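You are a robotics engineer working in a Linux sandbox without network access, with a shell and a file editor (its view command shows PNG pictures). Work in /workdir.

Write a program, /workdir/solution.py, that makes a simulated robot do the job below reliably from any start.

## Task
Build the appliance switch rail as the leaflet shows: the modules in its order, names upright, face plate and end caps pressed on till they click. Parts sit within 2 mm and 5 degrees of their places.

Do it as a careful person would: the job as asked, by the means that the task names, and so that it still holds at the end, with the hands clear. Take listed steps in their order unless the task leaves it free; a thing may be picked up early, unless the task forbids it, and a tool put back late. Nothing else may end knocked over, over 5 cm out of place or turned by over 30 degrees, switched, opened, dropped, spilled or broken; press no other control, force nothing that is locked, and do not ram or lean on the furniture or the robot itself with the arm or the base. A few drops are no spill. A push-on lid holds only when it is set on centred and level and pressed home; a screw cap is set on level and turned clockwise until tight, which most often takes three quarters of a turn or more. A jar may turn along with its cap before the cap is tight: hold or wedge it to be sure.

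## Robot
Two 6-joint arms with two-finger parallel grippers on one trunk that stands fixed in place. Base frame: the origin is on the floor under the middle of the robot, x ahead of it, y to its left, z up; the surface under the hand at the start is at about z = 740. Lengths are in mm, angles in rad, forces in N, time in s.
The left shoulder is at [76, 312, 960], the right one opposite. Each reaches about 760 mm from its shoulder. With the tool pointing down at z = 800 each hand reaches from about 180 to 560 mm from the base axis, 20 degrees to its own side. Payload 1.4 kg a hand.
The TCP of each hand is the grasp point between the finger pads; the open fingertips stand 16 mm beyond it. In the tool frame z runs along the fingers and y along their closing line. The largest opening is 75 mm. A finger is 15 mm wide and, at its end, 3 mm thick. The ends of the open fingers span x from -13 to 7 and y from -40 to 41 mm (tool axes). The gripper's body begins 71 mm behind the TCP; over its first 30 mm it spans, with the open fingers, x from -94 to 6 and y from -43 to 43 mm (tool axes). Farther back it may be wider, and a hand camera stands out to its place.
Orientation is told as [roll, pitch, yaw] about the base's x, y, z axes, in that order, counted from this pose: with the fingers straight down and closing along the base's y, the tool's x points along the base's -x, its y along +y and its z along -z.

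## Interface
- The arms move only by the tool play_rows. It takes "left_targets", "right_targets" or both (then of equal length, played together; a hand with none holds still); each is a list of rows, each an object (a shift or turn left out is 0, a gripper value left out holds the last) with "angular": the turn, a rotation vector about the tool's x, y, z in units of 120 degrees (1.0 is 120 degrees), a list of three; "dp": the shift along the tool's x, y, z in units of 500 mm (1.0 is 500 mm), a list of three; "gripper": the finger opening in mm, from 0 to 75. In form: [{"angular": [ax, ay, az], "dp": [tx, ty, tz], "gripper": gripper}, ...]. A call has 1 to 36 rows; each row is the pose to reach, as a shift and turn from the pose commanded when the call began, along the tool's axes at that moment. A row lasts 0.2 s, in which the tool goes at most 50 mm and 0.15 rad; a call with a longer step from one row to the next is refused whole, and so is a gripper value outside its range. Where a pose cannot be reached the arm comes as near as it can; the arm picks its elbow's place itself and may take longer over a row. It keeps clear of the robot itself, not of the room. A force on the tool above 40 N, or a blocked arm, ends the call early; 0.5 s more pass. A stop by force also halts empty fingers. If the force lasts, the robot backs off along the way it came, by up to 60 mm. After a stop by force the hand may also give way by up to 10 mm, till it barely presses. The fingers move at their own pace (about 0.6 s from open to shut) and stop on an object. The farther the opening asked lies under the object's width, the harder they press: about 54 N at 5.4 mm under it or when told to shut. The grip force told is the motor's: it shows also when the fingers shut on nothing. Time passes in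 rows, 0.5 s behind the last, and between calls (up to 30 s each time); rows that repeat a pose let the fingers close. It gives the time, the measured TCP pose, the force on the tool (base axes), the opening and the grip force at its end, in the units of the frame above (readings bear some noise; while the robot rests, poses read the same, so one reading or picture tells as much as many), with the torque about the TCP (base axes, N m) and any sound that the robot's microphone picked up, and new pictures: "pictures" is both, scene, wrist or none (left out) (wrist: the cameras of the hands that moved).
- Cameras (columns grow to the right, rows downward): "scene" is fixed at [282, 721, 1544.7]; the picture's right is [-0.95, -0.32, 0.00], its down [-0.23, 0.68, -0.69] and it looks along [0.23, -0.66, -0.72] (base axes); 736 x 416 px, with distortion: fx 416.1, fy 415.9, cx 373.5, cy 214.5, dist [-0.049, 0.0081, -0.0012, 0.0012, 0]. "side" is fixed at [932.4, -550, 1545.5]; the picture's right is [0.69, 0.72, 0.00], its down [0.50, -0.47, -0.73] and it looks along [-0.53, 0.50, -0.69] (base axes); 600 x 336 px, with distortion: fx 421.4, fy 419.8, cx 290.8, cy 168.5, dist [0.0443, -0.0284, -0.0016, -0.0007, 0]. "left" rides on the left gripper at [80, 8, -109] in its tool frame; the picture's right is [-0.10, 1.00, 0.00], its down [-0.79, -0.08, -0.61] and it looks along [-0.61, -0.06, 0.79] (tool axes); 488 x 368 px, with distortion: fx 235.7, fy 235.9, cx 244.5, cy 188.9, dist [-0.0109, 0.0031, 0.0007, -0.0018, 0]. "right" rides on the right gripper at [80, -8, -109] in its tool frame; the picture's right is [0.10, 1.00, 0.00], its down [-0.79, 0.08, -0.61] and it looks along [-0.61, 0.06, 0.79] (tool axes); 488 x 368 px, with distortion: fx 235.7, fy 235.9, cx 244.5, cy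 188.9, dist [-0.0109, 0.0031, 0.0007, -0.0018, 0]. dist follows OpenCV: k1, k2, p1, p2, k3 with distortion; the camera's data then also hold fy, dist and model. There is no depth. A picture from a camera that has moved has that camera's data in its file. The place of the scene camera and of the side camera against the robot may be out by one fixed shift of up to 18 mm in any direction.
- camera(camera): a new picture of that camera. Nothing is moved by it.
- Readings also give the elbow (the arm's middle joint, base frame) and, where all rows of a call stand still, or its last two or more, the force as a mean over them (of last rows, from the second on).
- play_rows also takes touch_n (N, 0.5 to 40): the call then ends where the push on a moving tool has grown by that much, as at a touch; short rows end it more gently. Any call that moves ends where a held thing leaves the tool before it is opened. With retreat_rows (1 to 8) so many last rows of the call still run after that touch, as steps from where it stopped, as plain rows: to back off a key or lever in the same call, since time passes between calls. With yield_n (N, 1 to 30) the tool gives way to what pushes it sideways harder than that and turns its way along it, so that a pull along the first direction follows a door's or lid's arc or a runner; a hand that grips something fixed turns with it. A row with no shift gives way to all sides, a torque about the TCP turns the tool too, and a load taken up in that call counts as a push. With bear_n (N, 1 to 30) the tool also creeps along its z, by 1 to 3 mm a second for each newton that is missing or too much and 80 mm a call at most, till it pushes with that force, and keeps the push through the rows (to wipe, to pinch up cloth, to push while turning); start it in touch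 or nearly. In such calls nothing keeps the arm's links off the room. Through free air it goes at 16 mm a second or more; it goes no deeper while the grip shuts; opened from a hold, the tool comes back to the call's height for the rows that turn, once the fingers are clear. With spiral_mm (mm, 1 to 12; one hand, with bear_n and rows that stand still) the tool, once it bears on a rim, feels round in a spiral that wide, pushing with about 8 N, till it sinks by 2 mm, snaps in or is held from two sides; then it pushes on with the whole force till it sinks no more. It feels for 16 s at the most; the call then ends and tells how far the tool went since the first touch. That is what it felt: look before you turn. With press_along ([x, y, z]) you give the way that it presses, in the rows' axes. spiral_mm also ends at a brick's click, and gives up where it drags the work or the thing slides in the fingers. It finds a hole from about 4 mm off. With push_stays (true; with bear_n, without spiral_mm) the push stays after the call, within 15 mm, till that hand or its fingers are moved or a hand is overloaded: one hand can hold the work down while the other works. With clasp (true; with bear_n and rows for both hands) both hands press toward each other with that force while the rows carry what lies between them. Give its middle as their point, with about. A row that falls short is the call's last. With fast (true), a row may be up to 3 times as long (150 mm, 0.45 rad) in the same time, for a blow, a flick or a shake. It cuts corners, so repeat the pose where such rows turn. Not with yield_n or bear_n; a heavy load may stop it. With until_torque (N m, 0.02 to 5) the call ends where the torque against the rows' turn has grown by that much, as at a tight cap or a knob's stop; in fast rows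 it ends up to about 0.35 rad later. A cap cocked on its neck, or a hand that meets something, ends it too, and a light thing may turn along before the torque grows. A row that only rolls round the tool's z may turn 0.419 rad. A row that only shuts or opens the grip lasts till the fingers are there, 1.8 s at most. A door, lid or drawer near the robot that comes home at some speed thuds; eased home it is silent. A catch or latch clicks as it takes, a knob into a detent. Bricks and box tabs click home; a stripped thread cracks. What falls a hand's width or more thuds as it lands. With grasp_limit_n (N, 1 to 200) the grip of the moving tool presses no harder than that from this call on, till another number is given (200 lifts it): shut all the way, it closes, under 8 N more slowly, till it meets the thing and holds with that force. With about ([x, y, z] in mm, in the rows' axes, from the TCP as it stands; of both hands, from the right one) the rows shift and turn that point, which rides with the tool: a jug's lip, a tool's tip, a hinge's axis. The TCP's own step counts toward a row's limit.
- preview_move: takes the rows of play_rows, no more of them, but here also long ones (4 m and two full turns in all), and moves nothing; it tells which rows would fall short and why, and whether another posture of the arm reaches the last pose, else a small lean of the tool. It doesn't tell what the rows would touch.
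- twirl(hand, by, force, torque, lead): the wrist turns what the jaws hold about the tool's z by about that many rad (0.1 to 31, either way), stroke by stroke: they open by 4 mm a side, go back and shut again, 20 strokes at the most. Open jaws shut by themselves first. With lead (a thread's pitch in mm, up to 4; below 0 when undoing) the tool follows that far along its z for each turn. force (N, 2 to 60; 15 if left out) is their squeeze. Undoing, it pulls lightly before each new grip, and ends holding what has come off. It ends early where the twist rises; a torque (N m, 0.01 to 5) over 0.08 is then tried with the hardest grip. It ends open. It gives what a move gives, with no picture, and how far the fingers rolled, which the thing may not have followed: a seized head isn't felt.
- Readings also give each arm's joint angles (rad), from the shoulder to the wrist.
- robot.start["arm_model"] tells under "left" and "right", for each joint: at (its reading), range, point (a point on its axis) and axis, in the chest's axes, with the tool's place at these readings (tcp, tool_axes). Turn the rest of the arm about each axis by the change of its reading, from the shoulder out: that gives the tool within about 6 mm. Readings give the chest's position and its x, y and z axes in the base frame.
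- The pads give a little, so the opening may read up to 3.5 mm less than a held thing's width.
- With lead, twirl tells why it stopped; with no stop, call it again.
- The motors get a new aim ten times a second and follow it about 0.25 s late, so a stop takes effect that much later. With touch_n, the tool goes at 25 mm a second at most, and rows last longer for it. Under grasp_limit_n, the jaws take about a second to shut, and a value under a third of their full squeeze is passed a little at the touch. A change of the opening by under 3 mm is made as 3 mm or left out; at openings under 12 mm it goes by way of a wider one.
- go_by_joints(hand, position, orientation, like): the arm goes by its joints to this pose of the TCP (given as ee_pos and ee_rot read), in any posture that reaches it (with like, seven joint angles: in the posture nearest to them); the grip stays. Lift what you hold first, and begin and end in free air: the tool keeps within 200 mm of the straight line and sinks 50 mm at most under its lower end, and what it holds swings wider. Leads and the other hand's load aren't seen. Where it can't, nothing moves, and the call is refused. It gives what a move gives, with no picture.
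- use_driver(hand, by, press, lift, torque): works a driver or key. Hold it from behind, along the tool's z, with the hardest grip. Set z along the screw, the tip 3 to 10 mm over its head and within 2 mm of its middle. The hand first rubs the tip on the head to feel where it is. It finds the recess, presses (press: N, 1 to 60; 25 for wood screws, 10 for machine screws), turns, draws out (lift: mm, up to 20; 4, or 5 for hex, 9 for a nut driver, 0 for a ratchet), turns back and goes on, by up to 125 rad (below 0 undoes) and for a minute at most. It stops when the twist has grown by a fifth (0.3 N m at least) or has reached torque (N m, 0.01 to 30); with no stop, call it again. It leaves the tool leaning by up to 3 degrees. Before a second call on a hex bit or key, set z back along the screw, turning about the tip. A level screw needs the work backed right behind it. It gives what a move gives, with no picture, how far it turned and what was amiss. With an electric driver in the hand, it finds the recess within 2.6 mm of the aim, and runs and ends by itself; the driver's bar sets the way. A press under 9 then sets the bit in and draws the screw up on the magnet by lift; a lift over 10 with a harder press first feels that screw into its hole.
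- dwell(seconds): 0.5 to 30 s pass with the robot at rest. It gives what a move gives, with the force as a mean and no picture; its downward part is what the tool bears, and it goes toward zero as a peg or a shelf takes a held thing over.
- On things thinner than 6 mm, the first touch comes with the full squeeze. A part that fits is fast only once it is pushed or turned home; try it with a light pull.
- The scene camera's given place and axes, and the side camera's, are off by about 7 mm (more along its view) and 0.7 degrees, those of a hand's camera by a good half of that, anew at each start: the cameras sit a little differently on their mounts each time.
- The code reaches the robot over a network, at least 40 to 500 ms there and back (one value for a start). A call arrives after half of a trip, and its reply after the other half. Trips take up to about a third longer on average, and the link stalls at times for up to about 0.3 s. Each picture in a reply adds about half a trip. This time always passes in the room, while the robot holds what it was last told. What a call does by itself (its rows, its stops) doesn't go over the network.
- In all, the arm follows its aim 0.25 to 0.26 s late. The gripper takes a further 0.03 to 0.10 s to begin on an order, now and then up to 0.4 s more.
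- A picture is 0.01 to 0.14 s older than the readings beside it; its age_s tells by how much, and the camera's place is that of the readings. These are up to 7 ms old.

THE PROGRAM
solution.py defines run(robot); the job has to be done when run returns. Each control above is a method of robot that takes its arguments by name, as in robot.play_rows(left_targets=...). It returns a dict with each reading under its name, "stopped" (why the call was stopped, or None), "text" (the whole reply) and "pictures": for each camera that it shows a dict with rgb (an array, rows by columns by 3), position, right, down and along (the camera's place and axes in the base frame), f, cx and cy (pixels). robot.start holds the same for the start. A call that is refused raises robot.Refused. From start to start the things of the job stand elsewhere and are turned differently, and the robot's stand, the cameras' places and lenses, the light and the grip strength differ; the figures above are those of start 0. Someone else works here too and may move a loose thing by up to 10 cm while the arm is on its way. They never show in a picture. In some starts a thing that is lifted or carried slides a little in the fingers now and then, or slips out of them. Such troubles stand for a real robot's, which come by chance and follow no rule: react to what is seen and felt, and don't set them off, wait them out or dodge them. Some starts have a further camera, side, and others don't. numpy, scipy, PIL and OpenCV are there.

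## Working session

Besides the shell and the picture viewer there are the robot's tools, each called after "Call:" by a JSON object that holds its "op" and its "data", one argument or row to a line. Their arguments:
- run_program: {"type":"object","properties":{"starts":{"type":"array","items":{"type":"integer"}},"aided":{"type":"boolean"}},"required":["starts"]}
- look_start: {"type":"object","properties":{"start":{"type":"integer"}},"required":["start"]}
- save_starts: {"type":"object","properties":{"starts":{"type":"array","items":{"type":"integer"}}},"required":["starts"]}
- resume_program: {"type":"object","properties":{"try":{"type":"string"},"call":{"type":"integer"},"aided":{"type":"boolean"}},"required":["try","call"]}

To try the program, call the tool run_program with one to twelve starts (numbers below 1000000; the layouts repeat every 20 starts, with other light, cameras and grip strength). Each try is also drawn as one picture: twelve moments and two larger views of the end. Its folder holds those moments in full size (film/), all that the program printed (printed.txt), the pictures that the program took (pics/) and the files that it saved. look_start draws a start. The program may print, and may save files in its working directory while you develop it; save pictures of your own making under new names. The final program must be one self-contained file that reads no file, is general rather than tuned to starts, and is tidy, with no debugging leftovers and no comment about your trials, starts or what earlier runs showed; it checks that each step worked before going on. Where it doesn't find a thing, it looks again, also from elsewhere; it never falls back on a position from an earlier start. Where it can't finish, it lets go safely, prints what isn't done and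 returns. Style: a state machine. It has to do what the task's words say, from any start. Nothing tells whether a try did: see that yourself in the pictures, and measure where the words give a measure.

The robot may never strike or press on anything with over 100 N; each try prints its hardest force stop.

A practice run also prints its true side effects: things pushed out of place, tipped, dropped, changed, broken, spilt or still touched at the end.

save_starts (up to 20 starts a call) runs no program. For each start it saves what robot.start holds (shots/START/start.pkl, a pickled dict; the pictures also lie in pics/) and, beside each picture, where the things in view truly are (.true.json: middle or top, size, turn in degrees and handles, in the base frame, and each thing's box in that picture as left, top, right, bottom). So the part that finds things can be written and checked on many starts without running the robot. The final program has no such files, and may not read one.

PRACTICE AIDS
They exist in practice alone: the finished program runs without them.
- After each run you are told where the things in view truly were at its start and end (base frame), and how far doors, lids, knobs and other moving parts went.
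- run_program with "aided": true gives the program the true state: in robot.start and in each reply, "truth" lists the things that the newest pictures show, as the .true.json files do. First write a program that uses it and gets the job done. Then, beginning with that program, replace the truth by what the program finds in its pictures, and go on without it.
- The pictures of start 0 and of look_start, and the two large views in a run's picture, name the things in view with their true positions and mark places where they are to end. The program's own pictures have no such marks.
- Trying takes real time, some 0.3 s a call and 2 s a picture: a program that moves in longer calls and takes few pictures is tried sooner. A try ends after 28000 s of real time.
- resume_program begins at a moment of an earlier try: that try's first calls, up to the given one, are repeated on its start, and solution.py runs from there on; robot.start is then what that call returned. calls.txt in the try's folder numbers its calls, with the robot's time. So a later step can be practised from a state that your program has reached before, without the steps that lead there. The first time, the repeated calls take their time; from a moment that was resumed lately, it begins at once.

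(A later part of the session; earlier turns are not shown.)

Call:
{"op": "run_program", "data": {
  "starts": [4032,4033,4034,4035,4036,4037,4038,4039,4040,4041,4042,4043]
}}

```text
start 4032: the program ran to its end; ended at 660 s after 312 calls; force stops 0; side effects: none; picture: runs/049_start4032/film.png
truly, at the start (base frame, mm): module grid middle [571.0, 45.0, 768.0], turned -90.0 degrees; red hob module middle [493.0, -225.0, 774.0], turned -90.0 degrees; white fuse module middle [493.0, 250.0, 774.0], turned -90.0 degrees; blue fridge module middle [568.0, 415.0, 774.0], turned -90.0 degrees; white fuse module middle [493.0, 380.0, 774.0], turned -90.0 degrees; yellow hood module middle [493.0, 315.0, 774.0], turned -90.0 degrees; white fuse module middle [568.0, -325.0, 774.0], turned -90.0 degrees; green washer module middle [493.0, -160.0, 774.0], turned -90.0 degrees; white fuse module middle [493.0, -290.0, 774.0], turned -90.0 degrees; face plate middle [656.0, 45.0, 767.0], turned -90.0 degrees; end cap middle [493.0, 445.0, 766.0], turned -90.0 degrees; end cap middle [493.0, -355.0, 766.0], turned -90.0 degrees; aluminium trough middle [484.0, 56.0, 769.0], turned -90.0 degrees; switch kit board middle [568.0, 45.0, 751.0], turned -90.0 degrees
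truly, at the end (base frame, mm): module grid middle [483.0, 45.0, 786.0], turned -90.0 degrees; red hob module middle [483.0, 143.0, 788.0], turned -90.0 degrees; white fuse module middle [483.0, 115.0, 788.0], turned -90.0 degrees; blue fridge module middle [483.0, 87.0, 788.0], turned -90.0 degrees; white fuse module middle [483.0, 59.0, 788.0], turned -90.0 degrees; yellow hood module middle [483.0, 31.0, 788.0], turned -90.0 degrees; white fuse module middle [483.0, -53.0, 788.0], turned -90.0 degrees; green washer module middle [483.0, -25.0, 788.0], turned -90.0 degrees; white fuse module middle [483.0, 3.0, 788.0], turned -90.0 degrees; face plate middle [483.0, 45.0, 793.0], turned -90.0 degrees; end cap middle [483.0, 183.0, 790.0], turned -89.0 degrees; end cap middle [483.0, -93.0, 790.0], turned -91.0 degrees; aluminium trough middle [483.0, 56.0, 769.0], turned -90.0 degrees; switch kit board middle [568.0, 45.0, 751.0], turned -90.0 degrees
truly, parts that move: laser bracket slides from 0 (shut) to 160 (open) mm: -0 at the start, -0 to -0 on the way, -0 at the end; laser pole crank turns from 0 (shut) to 2880 (open) degrees: -0 at the start, -0 to -0 on the way, -0 at the end
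Setback: the fuse isn't where it was
The rail is built.

start 4033: the program ran to its end; ended at 633 s after 337 calls; force stops 0; side effects: none; picture: runs/049_start4033/film.png
truly, at the start (base frame, mm): module grid middle [571.0, 45.0, 768.0], turned -90.0 degrees; red hob module middle [493.0, -225.0, 774.0], turned -90.0 degrees; white fuse module middle [493.0, 250.0, 774.0], turned -90.0 degrees; blue fridge module middle [568.0, 415.0, 774.0], turned -90.0 degrees; white fuse module middle [493.0, 380.0, 774.0], turned -90.0 degrees; yellow hood module middle [493.0, 315.0, 774.0], turned -90.0 degrees; white fuse module middle [568.0, -325.0, 774.0], turned -90.0 degrees; green washer module middle [493.0, -160.0, 774.0], turned -90.0 degrees; white fuse module middle [493.0, -290.0, 774.0], turned -90.0 degrees; face plate middle [656.0, 45.0, 767.0], turned -90.0 degrees; end cap middle [493.0, 445.0, 766.0], turned -90.0 degrees; end cap middle [493.0, -355.0, 766.0], turned -90.0 degrees; aluminium trough middle [484.0, 56.0, 769.0], turned -90.0 degrees; switch kit board middle [568.0, 45.0, 751.0], turned -90.0 degrees
truly, at the end (base frame, mm): module grid middle [484.0, 44.0, 786.0], turned -90.0 degrees; red hob module middle [484.0, 142.0, 788.0], turned -90.0 degrees; white fuse module middle [484.0, 58.0, 788.0], turned -90.0 degrees; blue fridge module middle [484.0, 86.0, 788.0], turned -90.0 degrees; white fuse module middle [484.0, 114.0, 788.0], turned -90.0 degrees; yellow hood module middle [484.0, 30.0, 788.0], turned -90.0 degrees; white fuse module middle [484.0, -54.0, 788.0], turned -90.0 degrees; green washer module middle [484.0, -26.0, 788.0], turned -90.0 degrees; white fuse module middle [484.0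, 2.0, 788.0], turned -90.0 degrees; face plate middle [484.0, 44.0, 793.0], turned -90.0 degrees; end cap middle [484.0, 182.0, 790.0], turned -90.0 degrees; end cap middle [484.0, -94.0, 790.0], turned -90.0 degrees; aluminium trough middle [484.0, 55.0, 769.0], turned -90.0 degrees; switch kit board middle [568.0, 45.0, 751.0], turned -90.0 degrees
truly, parts that move: laser bracket slides from 0 (shut) to 160 (open) mm: -0 at the start, -0 to -0 on the way, -0 at the end; laser pole crank turns from 0 (shut) to 2880 (open) degrees: -0 at the start, -0 to -0 on the way, -0 at the end
Setback: the left arm was stopped: stopped in row 8 (left hand): the held thing left the tool; the commanded pose is now the measured one
The rail is built.

start 4034: the program ran to its end; ended at 649 s after 314 calls; force stops 0; side effects: none; picture: runs/049_start4034/film.png
truly, at the start (base frame, mm): module grid middle [571.0, 45.0, 768.0], turned -90.0 degrees; red hob module middle [493.0, -225.0, 774.0], turned -90.0 degrees; white fuse module middle [493.0, 250.0, 774.0], turned -90.0 degrees; blue fridge module middle [568.0, 415.0, 774.0], turned -90.0 degrees; white fuse module middle [493.0, 380.0, 774.0], turned -90.0 degrees; yellow hood module middle [493.0, 315.0, 774.0], turned -90.0 degrees; white fuse module middle [568.0, -325.0, 774.0], turned -90.0 degrees; green washer module middle [493.0, -160.0, 774.0], turned -90.0 degrees; white fuse module middle [493.0, -290.0, 774.0], turned -90.0 degrees; face plate middle [656.0, 45.0, 767.0], turned -90.0 degrees; end cap middle [493.0, 445.0, 766.0], turned -90.0 degrees; end cap middle [493.0, -355.0, 766.0], turned -90.0 degrees; aluminium trough middle [484.0, 56.0, 769.0], turned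 -90.0 degrees; switch kit board middle [568.0, 45.0, 751.0], turned -90.0 degrees
truly, at the end (base frame, mm): module grid middle [484.0, 44.0, 786.0], turned -90.0 degrees; red hob module middle [484.0, 142.0, 788.0], turned -90.0 degrees; white fuse module middle [483.0, 58.0, 788.0], turned -90.0 degrees; blue fridge module middle [484.0, 86.0, 788.0], turned -90.0 degrees; white fuse module middle [484.0, 114.0, 788.0], turned -90.0 degrees; yellow hood module middle [483.0, 30.0, 788.0], turned -90.0 degrees; white fuse module middle [483.0, -54.0, 788.0], turned -90.0 degrees; green washer module middle [483.0, -26.0, 788.0], turned -90.0 degrees; white fuse module middle [483.0, 2.0, 788.0], turned -90.0 degrees; face plate middle [484.0, 44.0, 793.0], turned -90.0 degrees; end cap middle [484.0, 182.0, 790.0], turned -91.0 degrees; end cap middle [483.0, -94.0, 790.0], turned -90.0 degrees; aluminium trough middle [484.0, 55.0, 769.0], turned -90.0 degrees; switch kit board middle [568.0, 45.0, 751.0], turned -90.0 degrees
truly, parts that move: laser bracket slides from 0 (shut) to 160 (open) mm: -0 at the start, -0 to -0 on the way, -0 at the end; laser pole crank turns from 0 (shut) to 2880 (open) degrees: -0 at the start, -0 to -0 on the way, -0 at the end
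Setback: the left arm was stopped: stopped in row 6 (left hand): the held thing left the tool; the commanded pose is now the measured one
Setback: the fingers didn't close on the end cap
The rail is built.

start 4035: the program ran to its end; ended at 665 s after 332 calls; force stops 0; side effects: none; picture: runs/049_start4035/film.png
truly, at the start (base frame, mm): module grid middle [571.0, 45.0, 768.0], turned -90.0 degrees; red hob module middle [493.0, -225.0, 774.0], turned -90.0 degrees; white fuse module middle [493.0, 250.0, 774.0], turned -90.0 degrees; blue fridge module middle [568.0, 415.0, 774.0], turned -90.0 degrees; white fuse module middle [493.0, 380.0, 774.0], turned -90.0 degrees; yellow hood module middle [493.0, 315.0, 774.0], turned -90.0 degrees; white fuse module middle [568.0, -325.0, 774.0], turned -90.0 degrees; green washer module middle [493.0, -160.0, 774.0], turned -90.0 degrees; white fuse module middle [493.0, -290.0, 774.0], turned -90.0 degrees; face plate middle [656.0, 45.0, 767.0], turned -90.0 degrees; end cap middle [493.0, 445.0, 766.0], turned -90.0 degrees; end cap middle [493.0, -355.0, 766.0], turned -90.0 degrees; aluminium trough middle [484.0, 56.0, 769.0], turned -90.0 degrees; switch kit board middle [568.0, 45.0, 751.0], turned -90.0 degrees
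truly, at the end (base frame, mm): module grid middle [484.0, 44.0, 786.0], turned -90.0 degrees; red hob module middle [484.0, 143.0, 788.0], turned -90.0 degrees; white fuse module middle [484.0, 59.0, 788.0], turned -90.0 degrees; blue fridge module middle [484.0, 87.0, 788.0], turned -90.0 degrees; white fuse module middle [484.0, 115.0, 788.0], turned -90.0 degrees; yellow hood module middle [484.0, 31.0, 788.0], turned -90.0 degrees; white fuse module middle [484.0, -53.0, 788.0], turned -90.0 degrees; green washer module middle [484.0, -25.0, 788.0], turned -90.0 degrees; white fuse module middle [484.0, 3.0, 788.0], turned -90.0 degrees; face plate middle [484.0, 45.0, 793.0], turned -90.0 degrees; end cap middle [484.0, 183.0, 790.0], turned -91.0 degrees; end cap middle [484.0, -93.0, 790.0], turned -90.0 degrees; aluminium trough middle [484.0, 55.0, 769.0], turned -90.0 degrees; switch kit board middle [568.0, 45.0, 751.0], turned -90.0 degrees
truly, parts that move: laser bracket slides from 0 (shut) to 160 (open) mm: -0 at the start, -0 to -0 on the way, -0 at the end; laser pole crank turns from 0 (shut) to 2880 (open) degrees: -0 at the start, -0 to -0 on the way, -0 at the end
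The rail is built.

start 4036: the program ran to its end; ended at 519 s after 302 calls; force stops 0; side effects: none; picture: runs/049_start4036/film.png
truly, at the start (base frame, mm): module grid middle [571.0, 45.0, 768.0], turned -90.0 degrees; red hob module middle [493.0, -225.0, 774.0], turned -90.0 degrees; white fuse module middle [493.0, 250.0, 774.0], turned -90.0 degrees; blue fridge module middle [568.0, 415.0, 774.0], turned -90.0 degrees; white fuse module middle [493.0, 380.0, 774.0], turned -90.0 degrees; yellow hood module middle [493.0, 315.0, 774.0], turned -90.0 degrees; white fuse module middle [568.0, -325.0, 774.0], turned -90.0 degrees; green washer module middle [493.0, -160.0, 774.0], turned -90.0 degrees; white fuse module middle [493.0, -290.0, 774.0], turned -90.0 degrees; face plate middle [656.0, 45.0, 767.0], turned -90.0 degrees; end cap middle [493.0, 445.0, 766.0], turned -90.0 degrees; end cap middle [493.0, -355.0, 766.0], turned -90.0 degrees; aluminium trough middle [484.0, 56.0, 769.0], turned -90.0 degrees; switch kit board middle [568.0, 45.0, 751.0], turned -90.0 degrees
truly, at the end (base frame, mm): module grid middle [484.0, 44.0, 786.0], turned -90.0 degrees; red hob module middle [483.0, 142.0, 788.0], turned -90.0 degrees; white fuse module middle [483.0, 58.0, 788.0], turned -90.0 degrees; blue fridge module middle [483.0, 86.0, 788.0], turned -90.0 degrees; white fuse module middle [483.0, 114.0, 788.0], turned -90.0 degrees; yellow hood module middle [483.0, 30.0, 788.0], turned -90.0 degrees; white fuse module middle [484.0, -53.0, 788.0], turned -90.0 degrees; green washer module middle [484.0, -26.0, 788.0], turned -90.0 degrees; white fuse module middle [483.0, 2.0, 788.0], turned -90.0 degrees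; face plate middle [484.0, 44.0, 793.0], turned -90.0 degrees; end cap middle [483.0, 182.0, 790.0], turned -90.0 degrees; end cap middle [484.0, -94.0, 790.0], turned -91.0 degrees; aluminium trough middle [484.0, 55.0, 769.0], turned -90.0 degrees; switch kit board middle [568.0, 45.0, 751.0], turned -90.0 degrees
truly, parts that move: laser bracket slides from 0 (shut) to 160 (open) mm: -0 at the start, -0 to -0 on the way, -0 at the end; laser pole crank turns from 0 (shut) to 2880 (open) degrees: -0 at the start, -0 to -0 on the way, -0 at the end
The rail is built.

start 4037: the program ran to its end; ended at 642 s after 325 calls; force stops 0; side effects: none; picture: runs/049_start4037/film.png
truly, at the start (base frame, mm): module grid middle [571.0, 45.0, 768.0], turned -90.0 degrees; red hob module middle [493.0, -225.0, 774.0], turned -90.0 degrees; white fuse module middle [493.0, 250.0, 774.0], turned -90.0 degrees; blue fridge module middle [568.0, 415.0, 774.0], turned -90.0 degrees; white fuse module middle [493.0, 380.0, 774.0], turned -90.0 degrees; yellow hood module middle [493.0, 315.0, 774.0], turned -90.0 degrees; white fuse module middle [568.0, -325.0, 774.0], turned -90.0 degrees; green washer module middle [493.0, -160.0, 774.0], turned -90.0 degrees; white fuse module middle [493.0, -290.0, 774.0], turned -90.0 degrees; face plate middle [656.0, 45.0, 767.0], turned -90.0 degrees; end cap middle [493.0, 445.0, 766.0], turned -90.0 degrees; end cap middle [493.0, -355.0, 766.0], turned -90.0 degrees; aluminium trough middle [484.0, 56.0, 769.0], turned -90.0 degrees; switch kit board middle [568.0, 45.0, 751.0], turned -90.0 degrees
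truly, at the end (base frame, mm): module grid middle [484.0, 45.0, 786.0], turned -90.0 degrees; red hob module middle [484.0, 144.0, 788.0], turned -90.0 degrees; white fuse module middle [484.0, 60.0, 788.0], turned -90.0 degrees; blue fridge module middle [484.0, 88.0, 788.0], turned -90.0 degrees; white fuse module middle [484.0, 116.0, 788.0], turned -90.0 degrees; yellow hood module middle [484.0, 32.0, 788.0], turned -90.0 degrees; white fuse module middle [484.0, -52.0, 788.0], turned -90.0 degrees; green washer module middle [484.0, -25.0, 788.0], turned -90.0 degrees; white fuse module middle [484.0, 3.0, 788.0], turned -90.0 degrees; face plate middle [484.0, 46.0, 793.0], turned -90.0 degrees; end cap middle [483.0, 184.0, 790.0], turned -89.0 degrees; end cap middle [484.0, -92.0, 790.0], turned -90.0 degrees; aluminium trough middle [484.0, 56.0, 769.0], turned -90.0 degrees; switch kit board middle [568.0, 45.0, 751.0], turned -90.0 degrees
truly, parts that move: laser bracket slides from 0 (shut) to 160 (open) mm: -0 at the start, -0 to -0 on the way, -0 at the end; pilot drill battery release button slides from 0 (shut) to 4 (open) mm: -0 at the start, -0 to -0 on the way, -0 at the end; laser pole crank turns from 0 (shut) to 2880 (open) degrees: -0 at the start, -0 to -0 on the way, -0 at the end
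Setback: the left arm was stopped: stopped in row 5 (left hand): the held thing left the tool; the commanded pose is now the measured one
The rail is built.

start 4038: the program ran to its end; ended at 583 s after 308 calls; force stops 0; side effects: none; picture: runs/049_start4038/film.png
truly, at the start (base frame, mm): module grid middle [571.0, 45.0, 768.0], turned -90.0 degrees; red hob module middle [493.0, -225.0, 774.0], turned -90.0 degrees; white fuse module middle [493.0, 250.0, 774.0], turned -90.0 degrees; blue fridge module middle [568.0, 415.0, 774.0], turned -90.0 degrees; white fuse module middle [493.0, 380.0, 774.0], turned -90.0 degrees; yellow hood module middle [493.0, 315.0, 774.0], turned -90.0 degrees; white fuse module middle [568.0, -325.0, 774.0], turned -90.0 degrees; green washer module middle [493.0, -160.0, 774.0], turned -90.0 degrees; white fuse module middle [493.0, -290.0, 774.0], turned -90.0 degrees; face plate middle [656.0, 45.0, 767.0], turned -90.0 degrees; end cap middle [493.0, 445.0, 766.0], turned -90.0 degrees; end cap middle [493.0, -355.0, 766.0], turned -90.0 degrees; aluminium trough middle [484.0, 56.0, 769.0], turned -90.0 degrees; switch kit board middle [568.0, 45.0, 751.0], turned -90.0 degrees
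truly, at the end (base frame, mm): module grid middle [484.0, 45.0, 786.0], turned -90.0 degrees; red hob module middle [483.0, 143.0, 788.0], turned -90.0 degrees; white fuse module middle [483.0, 59.0, 788.0], turned -90.0 degrees; blue fridge module middle [483.0, 87.0, 788.0], turned -90.0 degrees; white fuse module middle [483.0, 115.0, 788.0], turned -90.0 degrees; yellow hood module middle [483.0, 31.0, 788.0], turned -90.0 degrees; white fuse module middle [483.0, 3.0, 788.0], turned -90.0 degrees; green washer module middle [483.0, -25.0, 788.0], turned -90.0 degrees; white fuse module middle [483.0, -53.0, 788.0], turned -90.0 degrees; face plate middle [483.0, 45.0, 793.0], turned -90.0 degrees; end cap middle [483.0, 183.0, 790.0], turned -90.0 degrees; end cap middle [483.0, -93.0, 790.0], turned -91.0 degrees; aluminium trough middle [483.0, 56.0, 769.0], turned -90.0 degrees; switch kit board middle [568.0, 45.0, 751.0], turned -90.0 degrees
truly, parts that move: laser bracket slides from 0 (shut) to 160 (open) mm: -0 at the start, -0 to -0 on the way, -0 at the end; laser pole crank turns from 0 (shut) to 2880 (open) degrees: -0 at the start, -0 to -0 on the way, -0 at the end
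Setback: the fuse isn't where it was
The rail is built.

start 4039: the program ran to its end; ended at 551 s after 284 calls; force stops 0; side effects: none; picture: runs/049_start4039/film.png
truly, at the start (base frame, mm): module grid middle [571.0, 45.0, 768.0], turned -90.0 degrees; red hob module middle [493.0, -225.0, 774.0], turned -90.0 degrees; white fuse module middle [493.0, 250.0, 774.0], turned -90.0 degrees; blue fridge module middle [568.0, 415.0, 774.0], turned -90.0 degrees; white fuse module middle [493.0, 380.0, 774.0], turned -90.0 degrees; yellow hood module middle [493.0, 315.0, 774.0], turned -90.0 degrees; white fuse module middle [568.0, -325.0, 774.0], turned -90.0 degrees; green washer module middle [493.0, -160.0, 774.0], turned -90.0 degrees; white fuse module middle [493.0, -290.0, 774.0], turned -90.0 degrees; face plate middle [656.0, 45.0, 767.0], turned -90.0 degrees; end cap middle [493.0, 445.0, 766.0], turned -90.0 degrees; end cap middle [493.0, -355.0, 766.0], turned -90.0 degrees; aluminium trough middle [484.0, 56.0, 769.0], turned -90.0 degrees; switch kit board middle [568.0, 45.0, 751.0], turned -90.0 degrees
truly, at the end (base frame, mm): module grid middle [484.0, 45.0, 786.0], turned -90.0 degrees; red hob module middle [484.0, 143.0, 788.0], turned -90.0 degrees; white fuse module middle [484.0, 59.0, 788.0], turned -90.0 degrees; blue fridge module middle [484.0, 87.0, 788.0], turned -90.0 degrees; white fuse module middle [484.0, 115.0, 788.0], turned -90.0 degrees; yellow hood module middle [484.0, 31.0, 788.0], turned -90.0 degrees; white fuse module middle [484.0, 3.0, 788.0], turned -90.0 degrees; green washer module middle [484.0, -25.0, 788.0], turned -90.0 degrees; white fuse module middle [484.0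, -53.0, 788.0], turned -90.0 degrees; face plate middle [484.0, 45.0, 793.0], turned -90.0 degrees; end cap middle [483.0, 183.0, 790.0], turned -91.0 degrees; end cap middle [484.0, -93.0, 790.0], turned -90.0 degrees; aluminium trough middle [484.0, 56.0, 769.0], turned -90.0 degrees; switch kit board middle [568.0, 45.0, 751.0], turned -90.0 degrees
truly, parts that move: laser bracket slides from 0 (shut) to 160 (open) mm: -0 at the start, -0 to -0 on the way, -0 at the end; laser pole crank turns from 0 (shut) to 2880 (open) degrees: -0 at the start, -0 to -0 on the way, -0 at the end
Setback: the fuse isn't where it was
The rail is built.

start 4040: the program ran to its end; ended at 538 s after 326 calls; force stops 0; side effects: none; picture: runs/049_start4040/film.png
truly, at the start (base frame, mm): module grid middle [571.0, 45.0, 768.0], turned -90.0 degrees; red hob module middle [493.0, -225.0, 774.0], turned -90.0 degrees; white fuse module middle [493.0, 250.0, 774.0], turned -90.0 degrees; blue fridge module middle [568.0, 415.0, 774.0], turned -90.0 degrees; white fuse module middle [493.0, 380.0, 774.0], turned -90.0 degrees; yellow hood module middle [493.0, 315.0, 774.0], turned -90.0 degrees; white fuse module middle [568.0, -325.0, 774.0], turned -90.0 degrees; green washer module middle [493.0, -160.0, 774.0], turned -90.0 degrees; white fuse module middle [493.0, -290.0, 774.0], turned -90.0 degrees; face plate middle [656.0, 45.0, 767.0], turned -90.0 degrees; end cap middle [493.0, 445.0, 766.0], turned -90.0 degrees; end cap middle [493.0, -355.0, 766.0], turned -90.0 degrees; aluminium trough middle [484.0, 56.0, 769.0], turned -90.0 degrees; switch kit board middle [568.0, 45.0, 751.0], turned -90.0 degrees
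truly, at the end (base frame, mm): module grid middle [485.0, 45.0, 786.0], turned -90.0 degrees; red hob module middle [484.0, 143.0, 788.0], turned -90.0 degrees; white fuse module middle [484.0, 59.0, 788.0], turned -90.0 degrees; blue fridge module middle [484.0, 87.0, 788.0], turned -90.0 degrees; white fuse module middle [484.0, 115.0, 788.0], turned -90.0 degrees; yellow hood module middle [484.0, 31.0, 788.0], turned -90.0 degrees; white fuse module middle [484.0, -53.0, 788.0], turned -90.0 degrees; green washer module middle [484.0, -25.0, 788.0], turned -90.0 degrees; white fuse module middle [484.0, 3.0, 788.0], turned -90.0 degrees; face plate middle [484.0, 45.0, 793.0], turned -90.0 degrees; end cap middle [484.0, 183.0, 790.0], turned -89.0 degrees; end cap middle [484.0, -93.0, 790.0], turned -90.0 degrees; aluminium trough middle [484.0, 56.0, 769.0], turned -90.0 degrees; switch kit board middle [568.0, 45.0, 751.0], turned -90.0 degrees
truly, parts that move: laser bracket slides from 0 (shut) to 160 (open) mm: -0 at the start, -0 to -0 on the way, -0 at the end; laser pole crank turns from 0 (shut) to 2880 (open) degrees: -0 at the start, -0 to -0 on the way, -0 at the end
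The rail is built.

start 4041: the program ran to its end; ended at 377 s after 191 calls; force stops 0; side effects: none; picture: runs/049_start4041/film.png
truly, at the start (base frame, mm): module grid middle [571.0, 45.0, 768.0], turned -90.0 degrees; red hob module middle [493.0, -225.0, 774.0], turned -90.0 degrees; white fuse module middle [493.0, 250.0, 774.0], turned -90.0 degrees; blue fridge module middle [568.0, 415.0, 774.0], turned -90.0 degrees; white fuse module middle [493.0, 380.0, 774.0], turned -90.0 degrees; yellow hood module middle [493.0, 315.0, 774.0], turned -90.0 degrees; white fuse module middle [568.0, -325.0, 774.0], turned -90.0 degrees; green washer module middle [493.0, -160.0, 774.0], turned -90.0 degrees; white fuse module middle [493.0, -290.0, 774.0], turned -90.0 degrees; face plate middle [656.0, 45.0, 767.0], turned -90.0 degrees; end cap middle [493.0, 445.0, 766.0], turned -90.0 degrees; end cap middle [493.0, -355.0, 766.0], turned -90.0 degrees; aluminium trough middle [484.0, 56.0, 769.0], turned -90.0 degrees; switch kit board middle [568.0, 45.0, 751.0], turned -90.0 degrees
truly, at the end (base frame, mm): 
truly, parts that move: laser bracket slides from 0 (shut) to 160 (open) mm: -0 at the start, -0 to -0 on the way, -0 at the end; pilot drill battery release button slides from 0 (shut) to 4 (open) mm: -0 at the start, -0 to -0 on the way, -0 at the end
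Setback: the left hand doesn't get into place with the face plate
Setback: the right arm was stopped: stopped in row 13 (right hand): the held thing left the tool; the commanded pose is now the measured one
Setback: the red module isn't where it was
Setback: the red module isn't where it was
Setback: the left hand doesn't get into place with the red module
Setback: the red module isn't where it was
Setback: the red module isn't where it was
Setback: the fingers didn't close on the red module
Setback: the red module isn't where it was
Setback: the red module isn't where it was
Setback: the red module isn't where it was
Setback: the fingers didn't close on the red module
Not done: red module, blue module, yellow module, green module, fuse, fuse, fuse, fuse, face plate, end cap, end cap

start 4042: the program ran to its end; ended at 496 s after 288 calls; force stops 0; side effects: none; picture: runs/049_start4042/film.png
truly, at the start (base frame, mm): module grid middle [571.0, 45.0, 768.0], turned -90.0 degrees; red hob module middle [493.0, -225.0, 774.0], turned -90.0 degrees; white fuse module middle [493.0, 250.0, 774.0], turned -90.0 degrees; blue fridge module middle [568.0, 415.0, 774.0], turned -90.0 degrees; white fuse module middle [493.0, 380.0, 774.0], turned -90.0 degrees; yellow hood module middle [493.0, 315.0, 774.0], turned -90.0 degrees; white fuse module middle [568.0, -325.0, 774.0], turned -90.0 degrees; green washer module middle [493.0, -160.0, 774.0], turned -90.0 degrees; white fuse module middle [493.0, -290.0, 774.0], turned -90.0 degrees; face plate middle [656.0, 45.0, 767.0], turned -90.0 degrees; end cap middle [493.0, 445.0, 766.0], turned -90.0 degrees; end cap middle [493.0, -355.0, 766.0], turned -90.0 degrees; aluminium trough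 middle [484.0, 56.0, 769.0], turned -90.0 degrees; switch kit board middle [568.0, 45.0, 751.0], turned -90.0 degrees
truly, at the end (base frame, mm): module grid middle [484.0, 45.0, 786.0], turned -90.0 degrees; red hob module middle [484.0, 143.0, 788.0], turned -90.0 degrees; white fuse module middle [484.0, 59.0, 788.0], turned -90.0 degrees; blue fridge module middle [484.0, 87.0, 788.0], turned -90.0 degrees; white fuse module middle [484.0, 115.0, 788.0], turned -90.0 degrees; yellow hood module middle [484.0, 31.0, 788.0], turned -90.0 degrees; white fuse module middle [484.0, -53.0, 788.0], turned -90.0 degrees; green washer module middle [484.0, -25.0, 788.0], turned -90.0 degrees; white fuse module middle [484.0, 3.0, 788.0], turned -90.0 degrees; face plate middle [484.0, 46.0, 793.0], turned -90.0 degrees; end cap middle [484.0, 184.0, 790.0], turned -90.0 degrees; end cap middle [484.0, -92.0, 790.0], turned -90.0 degrees; aluminium trough middle [484.0, 56.0, 769.0], turned -90.0 degrees; switch kit board middle [568.0, 45.0, 751.0], turned -90.0 degrees
truly, parts that move: laser bracket slides from 0 (shut) to 160 (open) mm: -0 at the start, -0 to -0 on the way, -0 at the end; laser pole crank turns from 0 (shut) to 2880 (open) degrees: -0 at the start, -0 to -0 on the way, -0 at the end
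The rail is built.

start 4043: the program ran to its end; ended at 521 s after 306 calls; force stops 0; side effects: none; picture: runs/049_start4043/film.png
truly, at the start (base frame, mm): module grid middle [571.0, 45.0, 768.0], turned -90.0 degrees; red hob module middle [493.0, -225.0, 774.0], turned -90.0 degrees; white fuse module middle [493.0, 250.0, 774.0], turned -90.0 degrees; blue fridge module middle [568.0, 415.0, 774.0], turned -90.0 degrees; white fuse module middle [493.0, 380.0, 774.0], turned -90.0 degrees; yellow hood module middle [493.0, 315.0, 774.0], turned -90.0 degrees; white fuse module middle [568.0, -325.0, 774.0], turned -90.0 degrees; green washer module middle [493.0, -160.0, 774.0], turned -90.0 degrees; white fuse module middle [493.0, -290.0, 774.0], turned -90.0 degrees; face plate middle [656.0, 45.0, 767.0], turned -90.0 degrees; end cap middle [493.0, 445.0, 766.0], turned -90.0 degrees; end cap middle [493.0, -355.0, 766.0], turned -90.0 degrees
truly, at the end (base frame, mm): module grid middle [485.0, 46.0, 786.0], turned -90.0 degrees; red hob module middle [484.0, 144.0, 788.0], turned -90.0 degrees; white fuse module middle [484.0, 60.0, 788.0], turned -90.0 degrees; blue fridge module middle [484.0, 88.0, 788.0], turned -90.0 degrees; white fuse module middle [484.0, 116.0, 788.0], turned -90.0 degrees; yellow hood module middle [484.0, 32.0, 788.0], turned -90.0 degrees; white fuse module middle [484.0, -52.0, 788.0], turned -90.0 degrees; green washer module middle [484.0, -24.0, 788.0], turned -90.0 degrees; white fuse module middle [484.0, 4.0, 788.0], turned -90.0 degrees; face plate middle [484.0, 46.0, 793.0], turned -90.0 degrees; end cap middle [484.0, 184.0, 790.0], turned -90.0 degrees; end cap middle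 [484.0, -92.0, 790.0], turned -91.0 degrees; aluminium trough middle [484.0, 56.0, 769.0], turned -90.0 degrees; switch kit board middle [568.0, 45.0, 751.0], turned -90.0 degrees
truly, parts that move: laser bracket slides from 0 (shut) to 160 (open) mm: -0 at the start, -0 to -0 on the way, -0 at the end; laser pole crank turns from 0 (shut) to 2880 (open) degrees: -0 at the start, -0 to -0 on the way, -0 at the end
Setback: the red module isn't where it was
The rail is built.
```

View /workdir/runs/049_start4041/film.png

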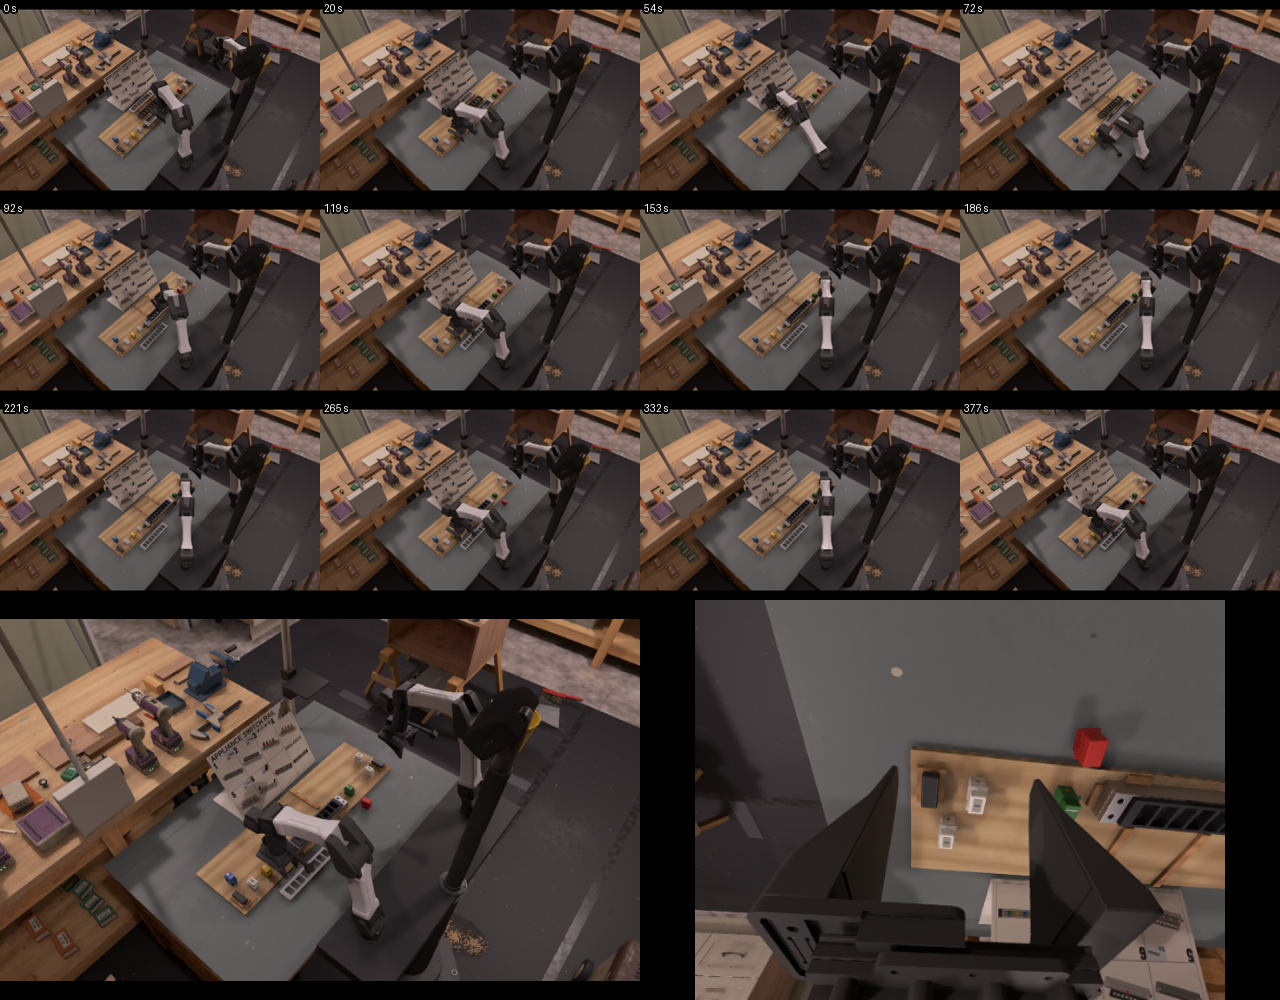

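```bash
cd /workdir && ls runs/049_start4041 runs/049_start4041/film; ls runs/049_start4041/pics | grep png | wc -l; cut -c1-220 runs/049_start4041/calls.txt | sed -n 40,200p
```

```text
runs/049_start4041:
calls.txt
film
film.png
pics
printed.txt
solution.py

runs/049_start4041/film:
00_0s.png
01_20s.png
02_54s.png
03_72s.png
04_92s.png
05_119s.png
06_153s.png
07_186s.png
08_221s.png
09_265s.png
10_332s.png
11_377s.png
72
40 74.9 s play_rows
41 76.1 s play_rows
42 77.7 s play_rows
43 79.7 s play_rows
44 80.0 s camera
45 84.6 s play_rows
46 84.9 s camera
47 87.2 s play_rows
48 87.5 s camera
49 89.4 s play_rows
50 92.4 s play_rows
51 92.7 s camera
52 95.0 s play_rows
53 95.3 s camera
54 97.2 s play_rows
55 97.5 s camera
56 99.4 s play_rows
57 99.7 s camera
58 101.6 s play_rows
59 101.9 s camera
60 109.4 s play_rows
61 109.7 s camera
62 111.6 s play_rows
63 113.6 s play_rows
64 113.9 s camera
65 119.4 s play_rows
66 123.8 s play_rows
67 124.1 s camera
68 126.2 s play_rows
69 126.5 s camera
70 128.6 s play_rows
71 128.9 s camera
72 130.8 s play_rows
73 134.1 s play_rows
74 135.9 s play_rows
75 137.9 s play_rows
76 138.9 s go_by_joints
77 143.3 s play_rows
78 143.6 s camera
79 148.4 s play_rows
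80 153.1 s play_rows
81 153.3 s camera
82 155.7 s play_rows
83 156.0 s camera
84 157.9 s play_rows
85 159.9 s play_rows
86 164.7 s play_rows
87 167.3 s play_rows
88 167.6 s camera
89 171.8 s play_rows
90 176.4 s play_rows
91 176.7 s camera
92 179.1 s play_rows
93 179.3 s camera
94 181.5 s play_rows
95 181.8 s camera
96 183.9 s play_rows
97 184.2 s camera
98 186.1 s play_rows
99 188.2 s play_rows
100 192.6 s play_rows
101 192.8 s camera
102 196.4 s play_rows
103 199.0 s play_rows
104 199.2 s camera
105 203.8 s play_rows
106 208.4 s play_rows
107 208.7 s camera
108 211.2 s play_rows
109 211.5 s camera
110 213.6 s play_rows
111 213.9 s camera
112 216.0 s play_rows
113 216.3 s camera
114 218.4 s play_rows
115 218.7 s camera
116 220.6 s play_rows
117 222.6 s play_rows
118 224.2 s play_rows
119 224.5 s camera
120 226.7 s play_rows
121 227.0 s camera
122 229.3 s play_rows
123 229.6 s camera
124 231.6 s play_rows
125 233.6 s play_rows
126 238.4 s play_rows
127 241.0 s play_rows
128 241.3 s camera
129 245.5 s play_rows
130 250.2 s play_rows
131 250.4 s camera
132 252.6 s play_rows
133 252.9 s camera
134 254.8 s play_rows
135 256.8 s play_rows
136 261.0 s play_rows
137 261.3 s camera
138 264.9 s play_rows
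139 267.5 s play_rows
140 267.7 s camera
141 272.0 s play_rows
142 276.6 s play_rows
143 276.9 s camera
144 279.5 s play_rows
145 279.8 s camera
146 281.9 s play_rows
147 283.6 s play_rows
148 285.6 s play_rows
149 287.2 s play_rows
150 287.5 s camera
151 289.4 s play_rows
152 291.4 s play_rows
153 296.0 s play_rows
154 298.6 s play_rows
155 298.9 s camera
156 303.0 s play_rows
157 307.6 s play_rows
158 307.9 s camera
159 309.8 s play_rows
160 311.8 s play_rows
161 316.1 s play_rows
162 316.4 s camera
163 319.9 s play_rows
164 322.5 s play_rows
165 322.8 s camera
166 327.2 s play_rows
167 331.8 s play_rows
168 332.1 s camera
169 334.7 s play_rows
170 335.0 s camera
171 337.1 s play_rows
172 337.4 s camera
173 339.5 s play_rows
174 339.8 s camera
175 341.8 s play_rows
176 343.8 s play_rows
177 348.6 s play_rows
178 351.2 s play_rows
179 351.5 s camera
180 355.6 s play_rows
181 360.2 s play_rows
182 360.5 s camera
183 363.1 s play_rows
184 363.3 s camera
185 365.4 s play_rows
186 365.7 s camera
187 367.9 s play_rows
188 368.2 s camera
189 370.3 s play_rows
190 371.9 s play_rows
191 377.1 s play_rows
```

```bash
cd /workdir && ls runs/049_start4041/pics | grep png | tr '\n' ' '; cat mont.py; wc -l src/*
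```

```text
000_left.png 000_right.png 000_scene.png 000_side.png 005_right.png 007_right.png 010_right.png 015_left.png 018_left.png 020_left.png 023_left.png 025_left.png 028_left.png 030_left.png 032_left.png 035_left.png 040_left.png 042_left.png 044_left.png 049_left.png 055_left.png 058_left.png 060_left.png 064_left.png 066_left.png 068_left.png 071_left.png 073_left.png 076_left.png 079_left.png 083_right.png 086_right.png 088_right.png 097_right.png 101_left.png 103_left.png 109_right.png 113_left.png 115_left.png 117_left.png 119_left.png 124_left.png 128_right.png 132_left.png 134_left.png 136_left.png 138_left.png 140_left.png 145_left.png 147_left.png 149_left.png 155_right.png 159_left.png 161_left.png 165_left.png 169_right.png 172_left.png 175_left.png 180_left.png 186_right.png 189_left.png 194_left.png 197_right.png 201_left.png 203_left.png 205_left.png 207_left.png 213_right.png 216_left.png 218_left.png 220_left.png 222_left.png import sys,cv2,numpy as np
ims=[cv2.imread(f)[200:] for f in sys.argv[1:]]
if len(ims)%2:ims.append(ims[-1]*0)
cv2.imwrite('/workdir/tmp/m.jpg',cv2.resize(np.vstack([np.hstack(ims[i:i+2]) for i in range(0,len(ims),2)]),None,fx=.75,fy=.75,interpolation=cv2.INTER_AREA))
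  101 src/a_geom.py
  155 src/b_kit.py
  267 src/c_view.py
  183 src/d_belief.py
  244 src/e_arm.py
  205 src/f_find.py
  104 src/g_plan.py
  203 src/h_hand.py
  366 src/i_job.py
 1828 total
```

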